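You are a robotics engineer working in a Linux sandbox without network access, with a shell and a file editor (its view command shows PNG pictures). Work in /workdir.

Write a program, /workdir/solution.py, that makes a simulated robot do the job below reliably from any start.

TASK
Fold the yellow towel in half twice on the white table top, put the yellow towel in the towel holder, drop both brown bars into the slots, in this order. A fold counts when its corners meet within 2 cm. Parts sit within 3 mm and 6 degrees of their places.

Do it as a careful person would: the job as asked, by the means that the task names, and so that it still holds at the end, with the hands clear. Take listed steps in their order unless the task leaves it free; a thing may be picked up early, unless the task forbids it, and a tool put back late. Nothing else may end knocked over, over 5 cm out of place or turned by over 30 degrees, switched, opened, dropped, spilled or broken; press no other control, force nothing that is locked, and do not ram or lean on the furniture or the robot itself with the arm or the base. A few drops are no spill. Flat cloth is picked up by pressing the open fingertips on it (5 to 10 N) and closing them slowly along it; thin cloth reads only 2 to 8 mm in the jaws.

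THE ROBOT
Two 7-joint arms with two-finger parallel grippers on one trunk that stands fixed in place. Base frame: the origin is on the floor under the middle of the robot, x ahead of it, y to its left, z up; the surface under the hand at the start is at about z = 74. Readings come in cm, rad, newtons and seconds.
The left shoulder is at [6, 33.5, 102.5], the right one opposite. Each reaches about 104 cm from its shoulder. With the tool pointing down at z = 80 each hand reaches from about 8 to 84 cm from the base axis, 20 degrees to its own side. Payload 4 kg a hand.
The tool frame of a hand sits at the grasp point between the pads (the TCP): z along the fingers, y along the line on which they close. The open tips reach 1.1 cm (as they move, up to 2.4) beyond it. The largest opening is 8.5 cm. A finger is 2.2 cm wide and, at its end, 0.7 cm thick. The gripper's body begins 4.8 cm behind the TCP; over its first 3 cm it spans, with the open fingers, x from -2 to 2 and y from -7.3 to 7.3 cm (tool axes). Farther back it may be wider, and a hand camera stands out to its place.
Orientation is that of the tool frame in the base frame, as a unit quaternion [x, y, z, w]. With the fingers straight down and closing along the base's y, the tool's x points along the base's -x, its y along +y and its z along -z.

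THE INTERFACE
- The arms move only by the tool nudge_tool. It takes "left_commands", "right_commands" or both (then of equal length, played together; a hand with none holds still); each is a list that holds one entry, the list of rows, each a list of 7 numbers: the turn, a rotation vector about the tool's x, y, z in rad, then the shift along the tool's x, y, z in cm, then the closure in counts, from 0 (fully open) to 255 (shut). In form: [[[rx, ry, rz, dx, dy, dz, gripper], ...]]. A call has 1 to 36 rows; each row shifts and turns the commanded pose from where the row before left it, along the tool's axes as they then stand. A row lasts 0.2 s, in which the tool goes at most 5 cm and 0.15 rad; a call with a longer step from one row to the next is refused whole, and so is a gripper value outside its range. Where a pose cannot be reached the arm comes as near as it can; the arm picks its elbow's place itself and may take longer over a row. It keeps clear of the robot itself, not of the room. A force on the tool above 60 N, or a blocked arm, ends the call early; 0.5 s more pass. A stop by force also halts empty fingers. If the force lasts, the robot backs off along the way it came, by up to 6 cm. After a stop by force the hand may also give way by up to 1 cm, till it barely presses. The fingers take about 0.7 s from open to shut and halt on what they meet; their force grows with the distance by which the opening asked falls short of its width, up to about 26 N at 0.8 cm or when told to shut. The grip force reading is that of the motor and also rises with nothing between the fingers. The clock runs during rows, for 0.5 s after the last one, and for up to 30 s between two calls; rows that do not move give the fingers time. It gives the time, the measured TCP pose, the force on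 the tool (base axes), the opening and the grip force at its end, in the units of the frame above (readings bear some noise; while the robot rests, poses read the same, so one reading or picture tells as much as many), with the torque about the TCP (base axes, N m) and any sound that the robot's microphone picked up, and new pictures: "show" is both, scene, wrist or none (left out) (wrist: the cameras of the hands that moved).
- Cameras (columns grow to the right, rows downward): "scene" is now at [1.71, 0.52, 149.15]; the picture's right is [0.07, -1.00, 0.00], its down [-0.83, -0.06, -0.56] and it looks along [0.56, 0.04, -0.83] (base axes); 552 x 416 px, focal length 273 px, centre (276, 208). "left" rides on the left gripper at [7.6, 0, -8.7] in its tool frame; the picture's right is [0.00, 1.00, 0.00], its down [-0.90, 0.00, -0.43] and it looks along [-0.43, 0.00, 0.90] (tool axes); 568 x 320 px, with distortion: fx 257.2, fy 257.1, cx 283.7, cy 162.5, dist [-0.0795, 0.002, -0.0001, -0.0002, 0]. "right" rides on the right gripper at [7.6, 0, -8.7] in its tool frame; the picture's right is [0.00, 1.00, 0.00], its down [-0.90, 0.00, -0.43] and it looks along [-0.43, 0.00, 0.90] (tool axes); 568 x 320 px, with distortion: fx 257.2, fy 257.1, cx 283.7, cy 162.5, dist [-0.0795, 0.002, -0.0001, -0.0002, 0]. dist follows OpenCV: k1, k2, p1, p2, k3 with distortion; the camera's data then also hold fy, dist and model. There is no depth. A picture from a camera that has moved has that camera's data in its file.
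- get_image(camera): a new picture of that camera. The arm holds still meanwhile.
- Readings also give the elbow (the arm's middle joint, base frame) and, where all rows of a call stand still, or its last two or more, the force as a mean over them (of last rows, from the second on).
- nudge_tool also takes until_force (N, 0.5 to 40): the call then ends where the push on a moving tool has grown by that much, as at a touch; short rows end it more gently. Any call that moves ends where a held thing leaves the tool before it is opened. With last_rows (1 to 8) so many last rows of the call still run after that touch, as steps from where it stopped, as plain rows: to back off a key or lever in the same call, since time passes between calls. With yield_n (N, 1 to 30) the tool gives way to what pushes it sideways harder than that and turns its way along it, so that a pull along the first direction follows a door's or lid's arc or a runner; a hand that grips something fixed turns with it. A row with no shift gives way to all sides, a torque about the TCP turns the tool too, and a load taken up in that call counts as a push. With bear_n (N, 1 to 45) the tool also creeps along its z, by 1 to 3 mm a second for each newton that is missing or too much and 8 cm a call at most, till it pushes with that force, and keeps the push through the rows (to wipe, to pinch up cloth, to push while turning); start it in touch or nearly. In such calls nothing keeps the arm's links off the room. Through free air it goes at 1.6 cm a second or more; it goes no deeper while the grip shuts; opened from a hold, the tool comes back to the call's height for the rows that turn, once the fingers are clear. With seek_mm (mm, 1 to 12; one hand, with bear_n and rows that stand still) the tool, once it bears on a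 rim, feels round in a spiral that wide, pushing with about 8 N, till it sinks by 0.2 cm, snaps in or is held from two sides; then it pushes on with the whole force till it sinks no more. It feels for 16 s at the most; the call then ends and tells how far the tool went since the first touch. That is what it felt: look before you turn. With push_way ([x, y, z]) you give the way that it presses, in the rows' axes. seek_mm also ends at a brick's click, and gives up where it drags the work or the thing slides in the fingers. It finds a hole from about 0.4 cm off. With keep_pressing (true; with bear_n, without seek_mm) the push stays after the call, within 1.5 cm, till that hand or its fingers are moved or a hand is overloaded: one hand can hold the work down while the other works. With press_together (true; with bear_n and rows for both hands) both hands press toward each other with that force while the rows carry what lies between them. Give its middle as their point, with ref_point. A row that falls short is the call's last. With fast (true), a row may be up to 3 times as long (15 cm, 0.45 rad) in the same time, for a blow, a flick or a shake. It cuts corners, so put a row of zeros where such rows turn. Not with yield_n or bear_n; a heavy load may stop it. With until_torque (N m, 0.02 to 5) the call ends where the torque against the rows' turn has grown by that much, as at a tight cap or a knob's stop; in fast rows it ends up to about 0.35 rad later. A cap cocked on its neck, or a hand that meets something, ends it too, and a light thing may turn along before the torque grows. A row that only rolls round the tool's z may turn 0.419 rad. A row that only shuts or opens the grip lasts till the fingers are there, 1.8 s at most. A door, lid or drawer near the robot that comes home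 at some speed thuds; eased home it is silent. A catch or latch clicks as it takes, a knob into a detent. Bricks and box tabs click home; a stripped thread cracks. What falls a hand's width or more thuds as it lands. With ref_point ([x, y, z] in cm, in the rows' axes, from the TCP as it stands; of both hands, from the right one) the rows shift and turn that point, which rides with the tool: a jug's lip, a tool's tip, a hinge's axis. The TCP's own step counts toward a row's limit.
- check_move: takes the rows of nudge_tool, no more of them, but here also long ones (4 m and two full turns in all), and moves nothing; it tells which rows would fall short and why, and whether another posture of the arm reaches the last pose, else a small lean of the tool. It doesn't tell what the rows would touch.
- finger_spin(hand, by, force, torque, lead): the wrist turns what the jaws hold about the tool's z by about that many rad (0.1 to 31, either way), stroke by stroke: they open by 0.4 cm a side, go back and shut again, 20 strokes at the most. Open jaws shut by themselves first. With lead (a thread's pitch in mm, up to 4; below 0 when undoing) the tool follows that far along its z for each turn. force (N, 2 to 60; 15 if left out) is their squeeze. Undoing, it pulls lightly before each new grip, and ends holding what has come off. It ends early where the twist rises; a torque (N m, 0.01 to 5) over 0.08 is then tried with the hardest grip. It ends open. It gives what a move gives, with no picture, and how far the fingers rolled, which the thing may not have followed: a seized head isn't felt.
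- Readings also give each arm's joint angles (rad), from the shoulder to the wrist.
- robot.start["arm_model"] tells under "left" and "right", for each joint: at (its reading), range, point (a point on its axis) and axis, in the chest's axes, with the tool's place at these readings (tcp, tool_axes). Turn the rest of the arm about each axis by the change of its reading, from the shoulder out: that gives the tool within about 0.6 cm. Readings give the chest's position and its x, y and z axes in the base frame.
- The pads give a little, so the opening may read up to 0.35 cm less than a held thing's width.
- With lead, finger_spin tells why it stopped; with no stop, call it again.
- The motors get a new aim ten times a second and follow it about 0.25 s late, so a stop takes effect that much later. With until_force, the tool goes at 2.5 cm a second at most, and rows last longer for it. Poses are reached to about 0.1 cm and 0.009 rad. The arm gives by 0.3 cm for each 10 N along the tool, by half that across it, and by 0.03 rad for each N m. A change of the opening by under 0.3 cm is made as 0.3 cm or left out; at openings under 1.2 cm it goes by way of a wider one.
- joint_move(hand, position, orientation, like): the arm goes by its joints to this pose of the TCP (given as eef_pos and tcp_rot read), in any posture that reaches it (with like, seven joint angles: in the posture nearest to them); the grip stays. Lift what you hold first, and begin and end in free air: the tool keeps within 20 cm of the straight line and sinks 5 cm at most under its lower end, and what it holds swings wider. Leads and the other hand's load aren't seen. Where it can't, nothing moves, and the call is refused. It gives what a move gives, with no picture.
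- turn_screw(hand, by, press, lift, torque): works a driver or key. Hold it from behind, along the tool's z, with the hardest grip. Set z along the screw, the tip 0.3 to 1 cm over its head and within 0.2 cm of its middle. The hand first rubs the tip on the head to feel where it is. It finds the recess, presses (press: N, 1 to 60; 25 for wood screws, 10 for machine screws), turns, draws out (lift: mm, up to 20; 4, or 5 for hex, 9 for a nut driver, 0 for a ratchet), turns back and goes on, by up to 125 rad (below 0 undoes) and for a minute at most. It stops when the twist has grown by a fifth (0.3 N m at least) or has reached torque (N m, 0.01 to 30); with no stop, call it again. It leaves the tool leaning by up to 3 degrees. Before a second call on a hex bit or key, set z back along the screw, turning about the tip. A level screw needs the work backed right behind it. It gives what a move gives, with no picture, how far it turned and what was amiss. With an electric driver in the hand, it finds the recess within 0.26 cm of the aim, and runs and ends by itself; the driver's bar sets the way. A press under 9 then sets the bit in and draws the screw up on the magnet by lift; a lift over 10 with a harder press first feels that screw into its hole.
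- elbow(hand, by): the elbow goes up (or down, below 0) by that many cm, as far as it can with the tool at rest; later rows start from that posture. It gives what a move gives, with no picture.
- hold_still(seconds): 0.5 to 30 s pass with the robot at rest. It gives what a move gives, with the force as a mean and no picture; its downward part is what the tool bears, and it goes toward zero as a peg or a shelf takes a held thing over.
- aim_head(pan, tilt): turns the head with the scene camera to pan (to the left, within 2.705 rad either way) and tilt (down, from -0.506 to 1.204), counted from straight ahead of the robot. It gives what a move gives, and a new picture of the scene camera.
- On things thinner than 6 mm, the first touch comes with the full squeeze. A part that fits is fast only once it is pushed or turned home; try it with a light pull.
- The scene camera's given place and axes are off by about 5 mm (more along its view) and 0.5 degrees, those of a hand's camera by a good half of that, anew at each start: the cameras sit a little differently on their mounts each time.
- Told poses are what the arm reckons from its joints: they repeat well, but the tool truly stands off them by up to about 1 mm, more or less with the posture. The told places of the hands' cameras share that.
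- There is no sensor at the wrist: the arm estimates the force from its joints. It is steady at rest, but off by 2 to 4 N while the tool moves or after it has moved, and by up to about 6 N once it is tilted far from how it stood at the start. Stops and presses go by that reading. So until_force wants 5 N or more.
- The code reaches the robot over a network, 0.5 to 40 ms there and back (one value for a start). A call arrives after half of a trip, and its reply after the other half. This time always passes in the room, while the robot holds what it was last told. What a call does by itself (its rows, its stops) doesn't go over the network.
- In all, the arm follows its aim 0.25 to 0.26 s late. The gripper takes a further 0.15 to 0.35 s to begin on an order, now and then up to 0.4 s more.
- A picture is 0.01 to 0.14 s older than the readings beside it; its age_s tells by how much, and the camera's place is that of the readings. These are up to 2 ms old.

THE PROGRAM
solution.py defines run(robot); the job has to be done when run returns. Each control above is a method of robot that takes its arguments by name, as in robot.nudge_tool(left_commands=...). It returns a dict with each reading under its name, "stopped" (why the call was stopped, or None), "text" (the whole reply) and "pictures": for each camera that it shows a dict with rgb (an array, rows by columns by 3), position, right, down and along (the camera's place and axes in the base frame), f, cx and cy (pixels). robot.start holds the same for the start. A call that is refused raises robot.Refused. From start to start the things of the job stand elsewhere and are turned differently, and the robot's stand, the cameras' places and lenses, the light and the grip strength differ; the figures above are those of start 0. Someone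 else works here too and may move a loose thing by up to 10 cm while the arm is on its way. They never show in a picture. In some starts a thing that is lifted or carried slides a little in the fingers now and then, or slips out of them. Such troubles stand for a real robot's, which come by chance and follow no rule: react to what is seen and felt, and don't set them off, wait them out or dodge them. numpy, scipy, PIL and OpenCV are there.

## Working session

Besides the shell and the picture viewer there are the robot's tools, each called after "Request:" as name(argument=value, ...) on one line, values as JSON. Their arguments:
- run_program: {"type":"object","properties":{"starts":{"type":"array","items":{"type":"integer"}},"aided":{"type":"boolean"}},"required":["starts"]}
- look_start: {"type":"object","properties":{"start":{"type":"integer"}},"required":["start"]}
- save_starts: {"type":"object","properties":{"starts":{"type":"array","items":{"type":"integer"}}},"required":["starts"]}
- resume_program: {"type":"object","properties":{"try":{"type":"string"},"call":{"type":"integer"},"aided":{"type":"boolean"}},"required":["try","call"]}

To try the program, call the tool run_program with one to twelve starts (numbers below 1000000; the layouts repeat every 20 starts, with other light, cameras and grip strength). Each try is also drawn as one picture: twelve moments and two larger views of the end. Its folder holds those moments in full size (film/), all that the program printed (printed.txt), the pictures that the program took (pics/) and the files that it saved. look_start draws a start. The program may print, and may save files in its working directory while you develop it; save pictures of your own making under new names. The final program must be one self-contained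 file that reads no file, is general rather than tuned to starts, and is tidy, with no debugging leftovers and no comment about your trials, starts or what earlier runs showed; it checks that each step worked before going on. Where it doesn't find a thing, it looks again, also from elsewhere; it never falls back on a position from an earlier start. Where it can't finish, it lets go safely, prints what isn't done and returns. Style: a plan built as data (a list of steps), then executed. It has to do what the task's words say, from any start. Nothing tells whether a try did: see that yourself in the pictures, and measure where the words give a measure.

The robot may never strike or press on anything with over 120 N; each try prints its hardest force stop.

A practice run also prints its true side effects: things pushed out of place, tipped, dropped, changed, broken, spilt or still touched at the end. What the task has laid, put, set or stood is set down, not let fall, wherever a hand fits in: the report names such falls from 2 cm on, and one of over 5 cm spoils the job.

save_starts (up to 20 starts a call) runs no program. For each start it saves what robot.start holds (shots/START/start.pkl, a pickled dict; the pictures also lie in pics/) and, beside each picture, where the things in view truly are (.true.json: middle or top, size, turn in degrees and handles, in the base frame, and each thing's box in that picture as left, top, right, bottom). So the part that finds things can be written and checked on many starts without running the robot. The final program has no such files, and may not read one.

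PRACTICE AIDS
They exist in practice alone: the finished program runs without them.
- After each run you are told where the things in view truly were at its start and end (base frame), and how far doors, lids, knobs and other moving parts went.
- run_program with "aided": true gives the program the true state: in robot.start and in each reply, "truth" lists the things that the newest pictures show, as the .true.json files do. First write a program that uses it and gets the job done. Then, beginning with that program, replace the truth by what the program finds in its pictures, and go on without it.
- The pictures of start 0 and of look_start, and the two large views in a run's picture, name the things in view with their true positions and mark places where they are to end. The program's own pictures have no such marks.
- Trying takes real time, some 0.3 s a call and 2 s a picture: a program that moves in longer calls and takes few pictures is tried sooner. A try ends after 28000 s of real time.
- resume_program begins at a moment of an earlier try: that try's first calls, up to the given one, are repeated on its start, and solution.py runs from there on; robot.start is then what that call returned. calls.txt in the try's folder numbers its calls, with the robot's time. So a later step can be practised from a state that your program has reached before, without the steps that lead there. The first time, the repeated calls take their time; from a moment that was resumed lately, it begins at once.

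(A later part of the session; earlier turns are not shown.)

```bash
cd /workdir && ls && wc -l src/*.py && cat src/e_job.py
```

```text
b3.sh
b4.sh
build.sh
camlib.py
col.py
dry.py
exp.py
f1.py
final.py
final_v1.py
fitik.py
hist.pkl
idx.py
kin.py
last.sh
lg.py
lg2.py
lg3.py
lib0.py
lib1.py
lib2.py
lib3.py
lib4.py
lib5.py
lib6.py
log.txt
mkres.py
mkres2.py
mkres3.py
mock.py
mock2.py
mock3.py
mont.py
off.py
pic.py
pics
r3.sh
res.sh
res2.sh
runs
seg.py
sh2.py
shots
show.py
solution.py
src
start0
t1.py
t10.py
t11.py
t12.py
t13.py
t14.py
t15.py
t16.py
t17.py
t18.py
t19.py
t2.py
t20.py
t21.py
t22.py
t23.py
t24.py
t25.py
t26.py
t27.py
t28.py
t29.py
t3.py
t30.py
t31.py
t32.py
t33.py
t34.py
t35.py
t36.py
t37.py
t4.py
t5.py
t6.py
t7.py
t8.py
t9.py
truthlib.py
v
v3.sh
var.sh
var2.sh
    79 src/a_base.py
    78 src/b_view.py
   222 src/c_find.py
   147 src/d_rig.py
   544 src/e_job.py
   532 src/e_job_071.py
   541 src/e_job_081.py
   503 src/e_job_old.py
   530 src/e_job_wide.py
    46 src/f_plan.py
     4 src/lays.py
    11 src/r1.py
     1 src/var.py
     7 src/x1.py
    18 src/x10.py
    64 src/x11.py
     5 src/x12.py
    14 src/x13.py
     8 src/x14.py
    13 src/x15.py
    22 src/x16.py
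    11 src/x17.py
    10 src/x18.py
     9 src/x19.py
    28 src/x2.py
    18 src/x20.py
     3 src/x21.py
    11 src/x22.py
    12 src/x3.py
    25 src/x4b.py
     6 src/x5.py
    40 src/x6.py
    81 src/x7.py
    61 src/x7_old.py
    26 src/x8.py
    10 src/x9.py
    71 src/z_dbg.py
  3811 total

# ---------------------------------------------------------------- what is known of the table

CALIBRATION_LOOKS = [(-7, -6, 19, 30), (0, -6, 15, 90), (7, -3, 19, 180), (8, -28, 21, 180)]


class Job:
    """The robot and the latest knowledge of where things are."""

    def __init__(self, robot):
        self.rig = Rig(robot)
        self.holder = None      # its Place
        self.bench = None       # a free spot on the table that both hands reach
        self.towel = None       # its middle
        self.filled = set()     # the sides, 1 (far) or -1 (near), whose slots hold a bar
        self.astray = []        # Places of bars that lie on the holder outside the slots

    def near_holder(self, dx, dy, z):
        return at(self.holder.middle + turn(Z * self.holder.angle) @ [dx, dy, 0], z)

    def park_right(self):
        self.rig.seat("right", np.array([36.0, -58.0, 100.0]), -QUARTER)

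    def park_left(self):
        self.rig.seat("left", np.array([38.0, 24.0, 112.0]), QUARTER)

    def scene_views(self):
        """The scene camera's picture, then more of them with the arms out of the way and the head turned."""
        yield self.rig.look("scene")
        self.park_right()
        self.park_left()
        for pan in (0.45, -0.45, 0.0):
            self.rig.robot.aim_head(pan=pan, tilt=1.0)
            yield self.rig.look("scene")

    def let_go(self):
        """Lowers what the hands hold, opens them and lifts them clear."""
        rig = self.rig
        holding = [hand for hand in HANDS if 0.12 < rig.gap(hand) < BAR_WIDTH + 0.6]
        if holding:
            rig.shift(holding, Z * (TABLE + 0.6 - min(rig.tip(hand)[2] for hand in holding)), 0, 1.0, until_force=7)
            rig.fingers(holding, [2.6, 4.0])
        for hand in HANDS:
            if (rise := TABLE + 18 - rig.tip(hand)[2]) > 1:
                rig.fingers([hand], [4.0])
                rig.shift([hand], rise * (Z + 0.2 * way(heading(SHOULDER[hand] - rig.tip(hand)))), 4.0)


def look_at_holder(job):
    """Measures the holder's place from above, searching for it if need be; returns the view."""
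    def guesses():
        if job.holder:
            yield job.holder
        yield from filter(None, (spot_holder(view, (50, 25), 25) for view in job.scene_views()))

    for job.holder in guesses():
        for height in (18, 24):
            job.rig.seat("left", job.near_holder(0, -7, TABLE + height), job.holder.angle + QUARTER)
            view = job.rig.look("left")
            if place := measure_holder(view, job.holder):
                job.holder = place
                return view
    raise Trouble("the holder was not found")


def surveyed(job):
    return job.bench is not None


def survey(job):
    """Finds the holder and calibrates the left hand's camera on it."""
    rig = job.rig
    job.park_right()
    look_at_holder(job)
    views = []
    for dx, dy, height, yaw in CALIBRATION_LOOKS:
        rig.move({"left": tip_pose("left", job.near_holder(dx, dy, TABLE + height), np.radians(yaw), OPEN)})
        views.append(rig.look("left"))
    place, mount = fit_holder(views, job.holder, calibrate=True)
    require(place and (abs(mount) < 5 * MOUNT_PLAY).all(), "the looks at the holder do not agree")
    job.holder, rig.mounts["left"] = place, mount
    job.bench = at(place.middle + [np.clip(50 - place.middle[0], -1.5, 7), -30.5, 0], TABLE)


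# ---------------------------------------------------------------- the towel

class Grip(namedtuple("Grip", "spans yaws")):
    """Both hands on one line across the towel, at `spans` from its middle, jaws square to the line."""

    def tips(self, line):
        return {hand: line.middle + span * way(line.angle) for hand, span in zip(HANDS, self.spans)}

    def poses(self, line, z, gap=0.0, tilts=(0, 0), toward=X, level=False):
        return {hand: tip_pose(hand, at(tip, z), line.angle + yaw, gap, np.cross(Z, toward) * np.radians(tilt), level)
                for (hand, tip), yaw, tilt in zip(self.tips(line).items(), self.yaws, tilts)}


# How a hanging towel is laid: its size along the way; how far it hangs from the fingertips; their course as (run,
# height), which lands the hem, unrolls the rest and pulls the plies straight; the hands' tilts in degrees at the
# beginning and at the end; and the opening that lets go.
Lay = namedtuple("Lay", "length hang course tilts_first tilts_last release")

TOWEL_SIZES = [(TOWEL_WIDTH, TOWEL_LENGTH), (TOWEL_LENGTH / 2, TOWEL_WIDTH), (TOWEL_LENGTH / 2, TOWEL_WIDTH / 2)]
PLY = 0.118     # of the towel, as the jaws read it
CLOSING_STEP, SWEEPING_STEP = 0.6, 0.225
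HEM_DISTANCE = 10.25    # of the folded towel's middle

FIRST_GRIP = Grip((12.95, -13.7), (np.pi, -np.pi))
FIRST_GAP, FIRST_PRESS = 4.2, 7
FIRST_COURSE = [(0, 21.3), (4.5, 18.3), (20.4, 3.2), (23.9, 3.2), (26.2, 0.9)]
FIRST_LAY = Lay(TOWEL_LENGTH / 2, 19.1, FIRST_COURSE, (0, 0), (10, 10), 3.8)

SECOND_GRIP = Grip((9.1, -9.05), (np.pi, 0.0))
SECOND_GAP, SECOND_PRESS, SECOND_SHIFT = 4.3, 10, -0.22
SECOND_COURSE = [(0, 15.8), (2, 12.8), (7, 12.8), (17.1, 3.2), (18.1, 3.2), (20.4, 0.9), (22.9, 0.9)]
SECOND_LAY = Lay(TOWEL_WIDTH / 2, 13.1, SECOND_COURSE, (0, 18), (10, 25), 3.8)

CARRY_GRIP = Grip((8.6, -8.6), (np.pi, 0.0))
CARRY_TILTS = (0, 15)
FREE_END = 6.65     # from the resting fingertip to the towel's corners
SPINE_REACH, SPINE_PRESS = 8.5, 14
HOLDER_COURSE = [(0, 7.9), (4, 6.9), (7.9, 3.2), (8.2, 3.2), (10.5, 0.9)]
HOLDER_LAY = Lay(TOWEL_WIDTH / 2, 7.5, HOLDER_COURSE, (15, 38), (0, 20), 7.6)
HOLDER_SHIFT = -2.0


def measure_towel(job, folds):
    """The corners of the towel's outline, seen from above; searches for it if need be."""
    def guesses():
        for _ in range(0 if job.towel is None else 3):
            yield job.towel
        for view in job.scene_views():
            if (found := spot_towel(view)) is not None:
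                yield found
                yield job.towel

    rig = job.rig
    for guess in guesses():
        rig.seat("right", at(guess - [9, 28, 0], TABLE + 21), 0.0 if folds else -np.pi)
        rig.seat("left", at(guess + [TOWEL_SIZES[folds][0] / 2 - 5, 3, 0], TABLE + 21), np.pi, swivel=SWIVEL_OUT)
        view = rig.look("left")
        corners = towel_corners(view, guess, TABLE + 0.2 * (1 + folds))
        found = spot_towel(view) if corners is None else corners.mean(0)
        job.towel = guess if found is None else found
        if corners is not None and apart(guess, job.towel) < 4:
            return corners
    raise Trouble("the towel's outline was not seen")


def has_size(corners, folds, tolerance):
    return (abs(side_lengths(corners) - np.tile(TOWEL_SIZES[folds], 2)) < tolerance).all()


def folded(job, folds):
    return has_size(measure_towel(job, folds), folds, 2.0)


def hover(job, poses, corners):
    job.rig.move(poses)
    require(cloth_areas(job.rig.look("left"), corners, 2.0)[1] < 25, "the towel has been moved")


def require_cloth(rig):
    require(all(rig.gap(hand) > 0.1 for hand in HANDS), "a hand does not hold the towel")


def finish_pinch(rig):
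    """Eases the press, so that the table's friction does not keep the fingers from shutting."""
    eased_off = {hand: (pose := rig.pose(hand, 0))._replace(point=pose.point + Z * 0.1) for hand in HANDS}
    rig.follow([eased_off] * 6)
    require_cloth(rig)


def pinch(job, grip, line, corners, gap, press):
    """Presses the open fingertips on the cloth to either side of a line and shuts them slowly along it."""
    rig = job.rig
    hover(job, grip.poses(line, TABLE + 10, gap, level=True), corners)
    rig.move(grip.poses(line, TABLE + 1, gap, level=True), 2.0)
    for _ in range(5):      # a fingertip that lifts off for a moment ends the call
        rig.fingers(HANDS, [gap] * 8, bear_n=press)
        if not rig.fingers(HANDS, [*np.arange(gap - CLOSING_STEP, 1.1, -CLOSING_STEP), 0], bear_n=press):
            break
        gap = min(rig.gap(hand) for hand in HANDS)
    finish_pinch(rig)


def unpinch(rig, grip, line, gap, press):
    """Sets the pinched cloth back on the table and spreads it flat with the opening fingertips."""
    rig.move(grip.poses(line, TABLE + 0.6, level=True), 0.7)
    rig.fingers(HANDS, [0] * 5, bear_n=press)
    rig.fingers(HANDS, [*np.arange(1.3, gap, 0.35), gap, gap, gap], bear_n=press)
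    rig.shift(HANDS, Z * 8, gap)


def pinch_spine(job, grip, line, corners, reach):
    """Pinches the folded edge: one fingertip rests on the cloth at `line`, the other sweeps the edge up to it."""
    rig = job.rig
    inward = way(line.angle + QUARTER)
    upright = grip.poses(Place(line.middle - inward * reach / 2, line.angle), TABLE + 10, level=True)

    def poses(z, gap):
        result = {}
        for hand, tip in grip.tips(line).items():
            axes = turn(np.cross(inward, Z) * np.arcsin(0.25 / (gap + 0.7))) @ upright[hand].axes
            jaws = axes[:, 1] * np.sign(axes[:, 1] @ inward)
            result[hand] = Pose(at(tip, z) - jaws * gap / 2 - axes[:, 2] * tip_depth(gap), axes, gap)
        return result

    hover(job, poses(TABLE + 10, reach), corners)
    rig.move(poses(TABLE + 1.3, reach), 2.0)
    for _ in range(5):
        rig.fingers(HANDS, [reach] * 8, bear_n=SPINE_PRESS)
        offsets = {hand: rig.pose(hand, None).point - pose.point for hand, pose in poses(TABLE, reach).items()}
        gaps = [*np.arange(reach, 1.4, -SWEEPING_STEP), 1.3]
        # The fingers lag a row behind their orders, so each row's pose is that for the opening before.
        sweep = [{hand: Pose(p.point + offsets[hand], p.axes, order) for hand, p in poses(TABLE, gap).items()}
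                 for gap, order in zip(gaps + [1.0] * 3, gaps[1:] + [0] * 4)]
        if not rig.follow(sweep, bear_n=SPINE_PRESS) or (reach := min(rig.gap(hand) for hand in HANDS)) < 1.3:
            break
    finish_pinch(rig)


def lift(rig, grip, line, height, tilts=(0, 0), toward=X):
    """Lifts the pinched towel, the hands tilting as they rise; returns the line that the fingertips are on."""
    first = min(rig.tip(hand)[2] for hand in HANDS)
    rig.follow([grip.poses(line, blend(first, TABLE + 0.2 + height, s), tilts=np.multiply(tilts, s), toward=toward)
                for s in steps(int(3 + height / 2.5))])
    require_cloth(rig)
    return Place(at(line.middle, TABLE + 0.2 + height), line.angle)


def lay_path(lay, goal, toward):
    """The fingertips' places along the course, each with the share of it that lies behind."""
    runs, heights = np.transpose(lay.course)
    start = goal + toward * (lay.hang - lay.length / 2 - runs[-1])
    return [(start + toward * run + Z * np.interp(run, runs, heights), run / runs[-1])
            for run in np.unique(np.r_[np.linspace(0, runs[-1], int(runs[-1] / 0.9)), runs].round(2))]


def swing(rig, grip, line, goal, tilts_from, tilts_to, toward):
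    """Carries the hanging towel, at its height, to another line."""
    z = line.middle[2]
    rig.follow([grip.poses(Place(blend(line.middle, goal.middle, s), blend(line.angle, goal.angle, s)), z,
                           tilts=blend(np.array(tilts_from), np.array(tilts_to), s), toward=toward) for s in eased(18)])
    require_cloth(rig)
    return Place(at(goal.middle, z), goal.angle)


def release(rig, opening):
    """Opens the jaws without sinking the lower fingertip, and draws them back out of the cloth."""
    poses = {hand: rig.pose(hand, None) for hand in HANDS}

    def row(gap, back):
        return {hand: Pose(point + Z * abs(axes[2, 1]) * (gap - 0.4) / 2 - axes[:, 2] * back, axes, gap)
                for hand, (point, axes, _) in poses.items()}

    rig.follow([row(gap, 0) for gap in [1.4, *blend(1.4, opening, steps(2)), opening]]
               + [row(opening, back) for back in 5 * steps(5)])
    rig.shift(HANDS, Z * 5, opening)


def lay_down(rig, grip, line, lay, goal, toward):
    """Carries the hanging towel on and lays it flat, with its middle at the goal and its fold foremost."""
    path = lay_path(lay, goal, toward)
    first, last = np.array(lay.tilts_first), np.array(lay.tilts_last)
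    line = swing(rig, grip, line, Place(path[0][0], heading(toward) + QUARTER), first, first, toward)
    lead_in = [(blend(line.middle, path[0][0], share), 0) for share in steps(4)]
    rig.follow([grip.poses(Place(point, line.angle), point[2], tilts=blend(first, last, share ** 2), toward=toward)
                for point, share in lead_in + path])
    release(rig, lay.release)


def fold(job, grip, line, lay, goal, toward):
    """Lifts the towel by its pinched middle, so that the halves hang together, and lays them down."""
    job.towel = goal
    line = lift(job.rig, grip, line, lay.hang + 4.7, lay.tilts_first, toward)
    lay_down(job.rig, grip, line, lay, goal, toward)


def fold_once(job):
    far_left, near_left, near_right, far_right = corners = measure_towel(job, 0)
    require(has_size(corners, 0, 9), "the towel does not lie spread out")
    line = Place(job.towel, heading(far_left - near_left + far_right - near_right))
    pinch(job, FIRST_GRIP, line, corners, FIRST_GAP, FIRST_PRESS)
    fold(job, FIRST_GRIP, line, FIRST_LAY, job.bench, X)


def fold_twice(job):
    _, near_left, near_right, _ = corners = measure_towel(job, 1)
    require(has_size(corners, 1, 5), "the towel does not lie folded once")
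    angle = heading(near_left - near_right) - QUARTER
    line = Place((near_left + near_right) / 2 + turn(Z * angle) @ [HEM_DISTANCE, SECOND_SHIFT, 0], angle)
    pinch(job, SECOND_GRIP, line, corners, SECOND_GAP, SECOND_PRESS)
    lift(job.rig, SECOND_GRIP, line, 2.0)
    if job.rig.gap("right") < 2.5 * PLY:
        unpinch(job.rig, SECOND_GRIP, line, SECOND_GAP, SECOND_PRESS)
        raise Trouble("the lower layer is not in the fingers")
    fold(job, SECOND_GRIP, line, SECOND_LAY, job.bench, -Y)


def stowed(job):
    if apart(job.towel, job.holder.middle) > HOLDER_SIZE[1] / 2:
        return False
    job.park_right()
    view = look_at_holder(job)
    rim = np.array([job.near_holder(x * HOLDER_SIZE[0] / 2, y * HOLDER_SIZE[1] / 2, HOLDER_RIM)
                    for x, y in ((1, 1), (-1, 1), (-1, -1), (1, -1))])
    within, beyond = cloth_areas(view, rim, 0.0)
    return within > np.prod(TOWEL_SIZES[2]) / 3 and beyond < 5


def stow_towel(job):
    rig, grip, lay = job.rig, CARRY_GRIP, HOLDER_LAY
    _, near_left, near_right, far_right = corners = measure_towel(job, 2)
    require(has_size(corners, 2, 5), "the towel does not lie folded twice")
    require(apart(job.towel, job.holder.middle) > 19, "the towel does not lie clear of the holder")
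    angle = heading(far_right - near_right)
    line = Place(near_left + unit(near_right - near_left) * FREE_END + way(angle) * HEM_DISTANCE, angle)
    pinch_spine(job, grip, line, corners, SPINE_REACH)
    line = lift(rig, grip, Place(line.middle - way(angle + QUARTER) * 0.5, angle), 18.8, CARRY_TILTS, -Y)
    halfway = Place(blend(line.middle, job.holder.middle, 0.6), job.holder.angle)
    line = swing(rig, grip, line, halfway, CARRY_TILTS, lay.tilts_first, -Y)
    rig.raise_elbow("left")
    for _ in range(3):
        line = swing(rig, grip, line, job.holder, lay.tilts_first, lay.tilts_first, -Y)
        was, job.holder = job.holder, measure_holder(rig.look("left"), job.holder) or job.holder
        if apart(was.middle, job.holder.middle) < 2:
            break
    job.towel = job.holder.middle
    lay_down(rig, grip, line, lay, job.near_holder(0, HOLDER_SHIFT, HOLDER_FLOOR), way(job.holder.angle - QUARTER))


# ---------------------------------------------------------------- the bars

BAR_OPENING = 4.2
BAR_GRIP_HEIGHT = 0.4       # of the fingertips over the bar's underside
TABLE_CLEARANCE = 3.2       # of a carried bar's underside
SLOT_CLEARANCE = SLOT_TOP - SLOT_BOTTOM + 1.6
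SIDES = (1, -1)
LEFT_REACH = 62             # from the shoulder, with the hand upright
HANDOVER_YAW = {"left": np.pi, "right": 0.0}
HANDOVER_BACK = 3.5


def bar_pose(hand, bar, rise, gap, back=0.0, aside=0.0):
    """The hand across a bar, `rise` over the height of the grip and `back` from its middle toward the camera."""
    tip = bar.middle + turn(Z * bar.angle) @ [-back, aside, BAR_GRIP_HEIGHT + rise]
    return {hand: tip_pose(hand, tip, bar.angle, gap, level=True)}


def slot_place(job, side):
    return Place(job.near_holder(side * SLOT_OFFSET, 0, SLOT_BOTTOM), job.holder.angle + QUARTER)


def bar_ends(bar):
    along = way(bar.angle) * np.cos(bar.slope) + Z * np.sin(bar.slope)
    return bar.middle + np.outer([1, -1], along) * BAR_LENGTH / 2


def in_slot(job, bar, side):
    slot = slot_place(job, side)
    errors = (bar_ends(bar) - slot.middle) @ turn(Z * slot.angle)
    return (abs(errors[:, 1:]) < [0.6, 1.1]).all() and abs(errors[:, 0].mean()) < 1.2


def locate_bar(job, hand, bar):
    """Measures the bar that lies about here; returns its place and whether it lies on its side."""
    rig = job.rig
    lowest = np.radians(15 if hand == "left" else -172)
    bar = bar._replace(angle=lowest + (bar.angle - lowest) % np.pi)
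    rig.seat(hand, at(bar.middle - way(bar.angle) * 6.5, TABLE + 19), bar.angle)
    for _ in range(4):
        views = []
        for aside in (np.copysign(5, (SHOULDER[hand] - bar.middle) @ way(bar.angle + QUARTER)), 0):
            rig.move(bar_pose(hand, bar, 11, OPEN, back=6.5, aside=aside))
            views.append(rig.look(hand))
        was, (bar, rolled) = bar, measure_bar(views[1], views[0], bar.middle)
        require(abs(bar.middle[2] - TABLE - 4) < 6, "what was seen is no bar")
        if np.linalg.norm(was.middle - bar.middle) < 1.5 and way(was.angle) @ way(bar.angle) > 0.995:
            return (Place(at(bar.middle, TABLE), bar.angle) if lies_flat(bar) else bar), rolled
    raise Trouble("the bar does not lie still")


def bars_seated(job, count):
    """Looks which slots hold a bar, and notes any bar that lies on the holder outside them."""
    guesses = spot_bars(look_at_holder(job), at(job.holder.middle, SLOT_BOTTOM), 12)
    bars = [locate_bar(job, "left", guess)[0] for guess in guesses]
    job.filled = {side for side in SIDES for bar in bars if in_slot(job, bar, side)}
    job.astray = [bar for bar in bars if not any(in_slot(job, bar, side) for side in SIDES)]
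    return len(job.filled) >= count


def nearer_hand(bar):
    return "left" if apart(bar.middle, SHOULDER["left"]) < LEFT_REACH or bar.middle[1] > 0 else "right"


def find_loose_bar(job):
    """The hand for the next bar, the bar's place, and whether it lies on its side."""
    def guesses():
        while job.astray:
            yield job.astray.pop()
        for view in job.scene_views():
            seated = [view.on_plane(view.pixels(slot_place(job, side).middle), TABLE) for side in job.filled]
            for bar in sorted(spot_bars(view, job.bench - Y * 15, 42), key=lambda bar: -bar.middle[1]):
                if all(apart(bar.middle, other) > 5 for other in seated):
                    yield bar

    for guess in guesses():
        hand = nearer_hand(guess)
        (job.park_right if hand == "left" else job.park_left)()
        try:
            bar, rolled = locate_bar(job, hand, guess)
        except (Trouble, job.rig.robot.Refused):
            continue
        if not any(in_slot(job, bar, side) for side in SIDES):
            return hand, bar, rolled
    raise Trouble("no loose bar was found")


def require_bar(rig, hand):
    require(abs(rig.gap(hand) - BAR_WIDTH) < 0.5, "the bar is not in the fingers")


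def settle(rig, goal):
    """Goes to a pose and takes out what error is left."""
    rig.move(goal, 2.0)
    rig.move(goal)


def close_on_bar(rig, hand):
    rig.fingers([hand], [3.0, 2.2, 0, 0])
    require_bar(rig, hand)


def take_bar(job, hand, bar, height, back=0.0):
    """Grips a bar and lifts its underside to a height; returns how far back of its middle it is held."""
    rig = job.rig
    settle(rig, bar_pose(hand, bar, 3, BAR_OPENING, back))
    rig.move(bar_pose(hand, bar, 0, BAR_OPENING, back), 0.5, until_force=10)
    require(rig.tip(hand)[2] < bar.middle[2] + BAR_HEIGHT - 0.7, "the fingers met something")
    close_on_bar(rig, hand)
    held = (bar.middle - rig.tip(hand)) @ way(bar.angle)
    rig.shift([hand], Z * (height - bar.middle[2]), 0)
    require_bar(rig, hand)
    return held


def set_bar_down(job, hand, goal, back):
    rig = job.rig
    rig.move(bar_pose(hand, goal, TABLE_CLEARANCE, 0, back), 2.0)
    require_bar(rig, hand)
    rig.move(bar_pose(hand, goal, 0.05, 0, back), 0.4, until_force=7)
    rig.fingers([hand], [2.6, BAR_OPENING])
    rig.shift([hand], Z * 14, BAR_OPENING, 2.5)
    job.park_right()
    return goal


def lies_flat(bar):
    return (bar_ends(bar)[:, 2] < TABLE + 1.1).all()


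def bring_to_bench(job, hand, bar):
    """Sets a bar down where the left hand reaches it; returns that place."""
    goal = Place(job.bench, np.copysign(QUARTER, SHOULDER[hand][1]))
    droop = abs(np.sin(bar.slope)) * BAR_LENGTH / 2
    height = TABLE + TABLE_CLEARANCE if lies_flat(bar) else max(bar.middle[2], SLOT_TOP) + droop + 1.5
    held = take_bar(job, hand, bar, height)
    job.rig.move(bar_pose(hand, goal, height - TABLE, 0, held), 2.0)
    return set_bar_down(job, hand, goal, held)


def roll_upright(job, giver, bar):
    """Passes a bar that lies on its side to the other hand, the two at a right angle, and sets it on the bench."""
    rig, taker = job.rig, "left" if giver == "right" else "right"
    places = {hand: Place(job.bench, yaw) for hand, yaw in HANDOVER_YAW.items()}
    axis = job.bench + Z * (TABLE_CLEARANCE + BAR_HEIGHT / 2)

    def leaning(hand, away, gap):
        point, axes, _ = bar_pose(hand, places[hand], TABLE_CLEARANCE + away, gap, HANDOVER_BACK)[hand]
        roll = turn(-X * np.copysign(QUARTER / 2, SHOULDER[hand][1]))
        return {hand: Pose(axis + roll @ (point - axis), roll @ axes, gap)}

    take_bar(job, giver, bar, TABLE + TABLE_CLEARANCE, HANDOVER_BACK)
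    rig.move(bar_pose(giver, places[giver], TABLE_CLEARANCE, 0, HANDOVER_BACK), 2.0)
    rig.move(leaning(giver, 0, 0), 2.0)
    rig.seat(taker, at(job.bench + Y * np.copysign(28, SHOULDER[taker][1]), TABLE + 24), HANDOVER_YAW[taker])
    require_bar(rig, giver)
    rig.move(leaning(taker, 9, BAR_OPENING))
    rig.move(leaning(taker, 0, BAR_OPENING), 1.0, until_force=10)
    close_on_bar(rig, taker)
    rig.fingers([giver], [2.6, BAR_OPENING])
    rig.move(leaning(giver, 24, BAR_OPENING), 2.5)
    return set_bar_down(job, taker, places[taker], HANDOVER_BACK)


def stands_still(job, place):
    return place and apart(place.middle, job.holder.middle) < 0.5 and abs(place.angle - job.holder.angle) < 0.02


def line_up(job, side, held):
    """Holds the bar over its slots. A close look tells if the holder has moved; a look from higher up, where to."""
    rig = job.rig
    for _ in range(5):
        settle(rig, bar_pose("left", slot_place(job, side), SLOT_CLEARANCE, 0, back=held))
        require_bar(rig, "left")
        if stands_still(job, fit_holder([rig.look("left")], job.holder)[0]):
            return
        rig.move(bar_pose("left", slot_place(job, 0), 13, 0, back=7), 2.0)
        place = measure_holder(rig.look("left"), job.holder)
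        require(place, "the holder is not where it was seen")
        if stands_still(job, place):
            return
        job.holder = place
    raise Trouble("the holder does not stand still")


def slot_bar(job):
    rig, side = job.rig, max(set(SIDES) - job.filled)
    hand, bar, rolled = find_loose_bar(job)
    for _ in range(3):
        if hand == "left" and lies_flat(bar) and not rolled:
            break
        guess = (roll_upright if rolled and lies_flat(bar) else bring_to_bench)(job, hand, bar)
        hand, (bar, rolled) = "left", locate_bar(job, "left", guess)
    require(lies_flat(bar) and not rolled, "the bar does not lie upright on the table")
    held = take_bar(job, "left", bar, SLOT_BOTTOM + SLOT_CLEARANCE)
    line_up(job, side, held)
    settle(rig, bar_pose("left", slot_place(job, side), SLOT_CLEARANCE - 0.8, 0, back=held))
    rig.move(bar_pose("left", slot_place(job, side), 0, 0, back=held), 0.25, until_force=5)
    require_bar(rig, "left")
    if rig.tip("left")[2] > SLOT_BOTTOM + BAR_GRIP_HEIGHT + 0.7:
        rig.fingers(["left"], [0] * 3, bear_n=8, seek_mm=4)
    rig.fingers(["left"], [2.6, BAR_OPENING])
    rig.shift(["left"], Z * 10, BAR_OPENING)


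def hands_clear(job):
    return all(job.rig.tip(hand)[2] > TABLE + 24 for hand in HANDS)


def clear_hands(job):
    job.park_right()
    job.park_left()
```

```bash
cd /workdir && cat src/f_plan.py && cat src/x22.py && cat src/x16.py && cat b4.sh v3.sh r3.sh build.sh
```

```text
# ---------------------------------------------------------------- the plan

# A step's action is repeated till its check passes, `tries` times at the most.
Step = namedtuple("Step", "name action check tries")

PLAN = [
    Step("find the holder", survey, surveyed, 4),
    Step("fold the towel in half", fold_once, partial(folded, folds=1), 3),
    Step("fold the towel in half again", fold_twice, partial(folded, folds=2), 3),
    Step("put the towel in the holder", stow_towel, stowed, 3),
    Step("set one bar into its slots", slot_bar, partial(bars_seated, count=1), 15),
    Step("set the other bar into its slots", slot_bar, partial(bars_seated, count=2), 15),
    Step("take the hands away", clear_hands, hands_clear, 2),
]


def guarded(job, name, action):
    """Runs an action; if it gets into trouble, says so and frees the hands."""
    troubles = (Trouble, job.rig.robot.Refused)
    try:
        return action(job)
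    except troubles as trouble:
        print(f"{name}: {trouble}")
    with suppress(*troubles):
        job.let_go()
    return None


def attempt(job, step):
    for _ in range(step.tries):
        guarded(job, step.name, step.action)
        if guarded(job, step.name, step.check):
            return True
    return False


def run(robot):
    job = Job(robot)
    for index, step in enumerate(PLAN):
        if not attempt(job, step):
            guarded(job, "take the hands away", clear_hands)
            print("Not done:", "; ".join(later.name for later in PLAN[index:-1]))
            return
    print("Done.")
DY=0.0
def fold_twice(job):
    _, near_left, near_right, _ = corners = measure_towel(job, 1); c0,_=spread()
    angle = heading(near_left - near_right) - QUARTER
    line = Place((near_left + near_right) / 2 + way(angle) * HEM_DISTANCE+Y*DY, angle)
    pinch(job, SECOND_GRIP, line, corners, SECOND_GAP, SECOND_PRESS); R=job.rig.tip('right'); c1,_=spread()
    log('   #0 peek tip-mid %.2f %.2f inset %.2f %.2f'%(R[1]-c0[[0,1],1].mean(),R[1]-c0[[3,2],1].mean(),R[0]-c0[[0,1],0].mean(),R[0]-c0[[3,2],0].mean()),'take',f2(abs(c1-c0)[[0,3,2,1],1],1))
    lift(job.rig, SECOND_GRIP, line, 2.0)
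    lift(job.rig, SECOND_GRIP, line, 17.8, (0,18), -Y)
    raise Trouble('-')
def away(robot): pass
PLAN=[s._replace(tries=3 if i==2 else 1) if i else s for i,s in enumerate(PLAN[:4])]+PLAN[-1:]
def stroke(job,y0,press=7):
    rig,grip=job.rig,CARRY_GRIP; line=Place(job.near_holder(0,y0,TABLE),job.holder.angle); inward=way(line.angle+QUARTER)
    rig.seat('left',at(grip.tips(line)['left'],TABLE+21),np.pi,swivel=SWIVEL_OUT); rig.seat('right',at(job.bench-[9,0,0],TABLE+21),0.0)
    def poses(z,gap):
        return {h:tip_pose(h,at(t,z)+inward*gap/2,line.angle+yaw,gap,level=True) for (h,t),yaw in zip(grip.tips(line).items(),grip.yaws)}
    rig.move(poses(TABLE+12,1.4)); rig.move(poses(HOLDER_FLOOR+1.6,1.4),1.0); rig.fingers(HANDS,[1.4]*8,bear_n=press)
    off={h:rig.pose(h,None).point-p.point for h,p in poses(TABLE,1.4).items()}; gaps=list(np.linspace(1.4,8.4,21))
    rig.follow([{h:Pose(p.point+off[h],p.axes,o) for h,p in poses(TABLE,g).items()} for g,o in zip([1.4]+gaps+[8.4],gaps+[8.4]*2)],bear_n=press)
    rig.shift(HANDS,Z*12,8.4)
STROKE=False
_stow=stow_towel
def stow2(job):
    _stow(job)
    if STROKE:
        job.rig.robot.get_image(camera='right'); c,d=spread(); T=TR['yellow towel'][0]; o=np.array(T['corners']); log('  before',f2(c[[3,2,1]]-c[0],1),'M %.1f'%d.max(),T['top_z'],'spine %.1f'%(o[:,1].min()-job.holder.middle[1]))
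        stroke(job,o[:,1].min()-job.holder.middle[1]+STROKE)
        job.rig.robot.get_image(camera='right'); c,d=spread(); log('  after ',f2(c[[3,2,1]]-c[0],1),'M %.1f'%d.max(),TR['yellow towel'][0]['top_z'])
PLAN=[s._replace(action=stow2) if s.action is stow_towel else s for s in PLAN]
_run16=run
def run(robot):
    k=layout(robot); v='; '.join(V[(k//d)%len(V)] for d,V in VARS); log('VAR',v); exec(v,globals()); _run16(robot)
#!/bin/bash
# b4.sh "[(div,[variants]),...]"
cd /workdir; echo "VARS=$1" > src/var.py; ./build.sh "src/var.py src/lays.py $X src/x16.py"; python3 -c "import ast;ast.parse(open('solution.py').read())"; date +%T
#!/bin/bash
# v3.sh STAGES "python statements" [extra files]
cd /workdir; python3 -c "import sys;print('STAGES=%r\nVAR=%r'%tuple(sys.argv[1:3]))" "$1" "$2" > src/var.py; ./build.sh "src/r1.py src/var.py $3 src/x13.py"; python3 -c "import ast;ast.parse(open('solution.py').read())"
#!/bin/bash
cd /workdir; for d in $(ls -d runs/* | tail -$1); do r=${d##*/}; echo "$r $(sed -n 2p $d/log.txt|cut -c5-) $(grep -h 'trouble\|STOP\|Error' $d/log.txt | cut -c1-80) top $(grep ' towel\|stowed' $d/log.txt | grep -o 'top 7[0-9.]*' | cut -c5- | tr '\n' ' ')"; grep -h " hang \| end \| peek" $d/log.txt | cut -c1-100; python3 t17.py ${r%%_*} 2>/dev/null | tail -n +2; done; date +%T
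#!/bin/bash
cd /workdir; cat src/a_base.py src/b_view.py src/c_find.py src/d_rig.py src/e_job.py src/f_plan.py > final.py
if [ "$1" = final ]; then cp final.py solution.py; else cat final.py src/z_dbg.py $1 > solution.py; fi
```

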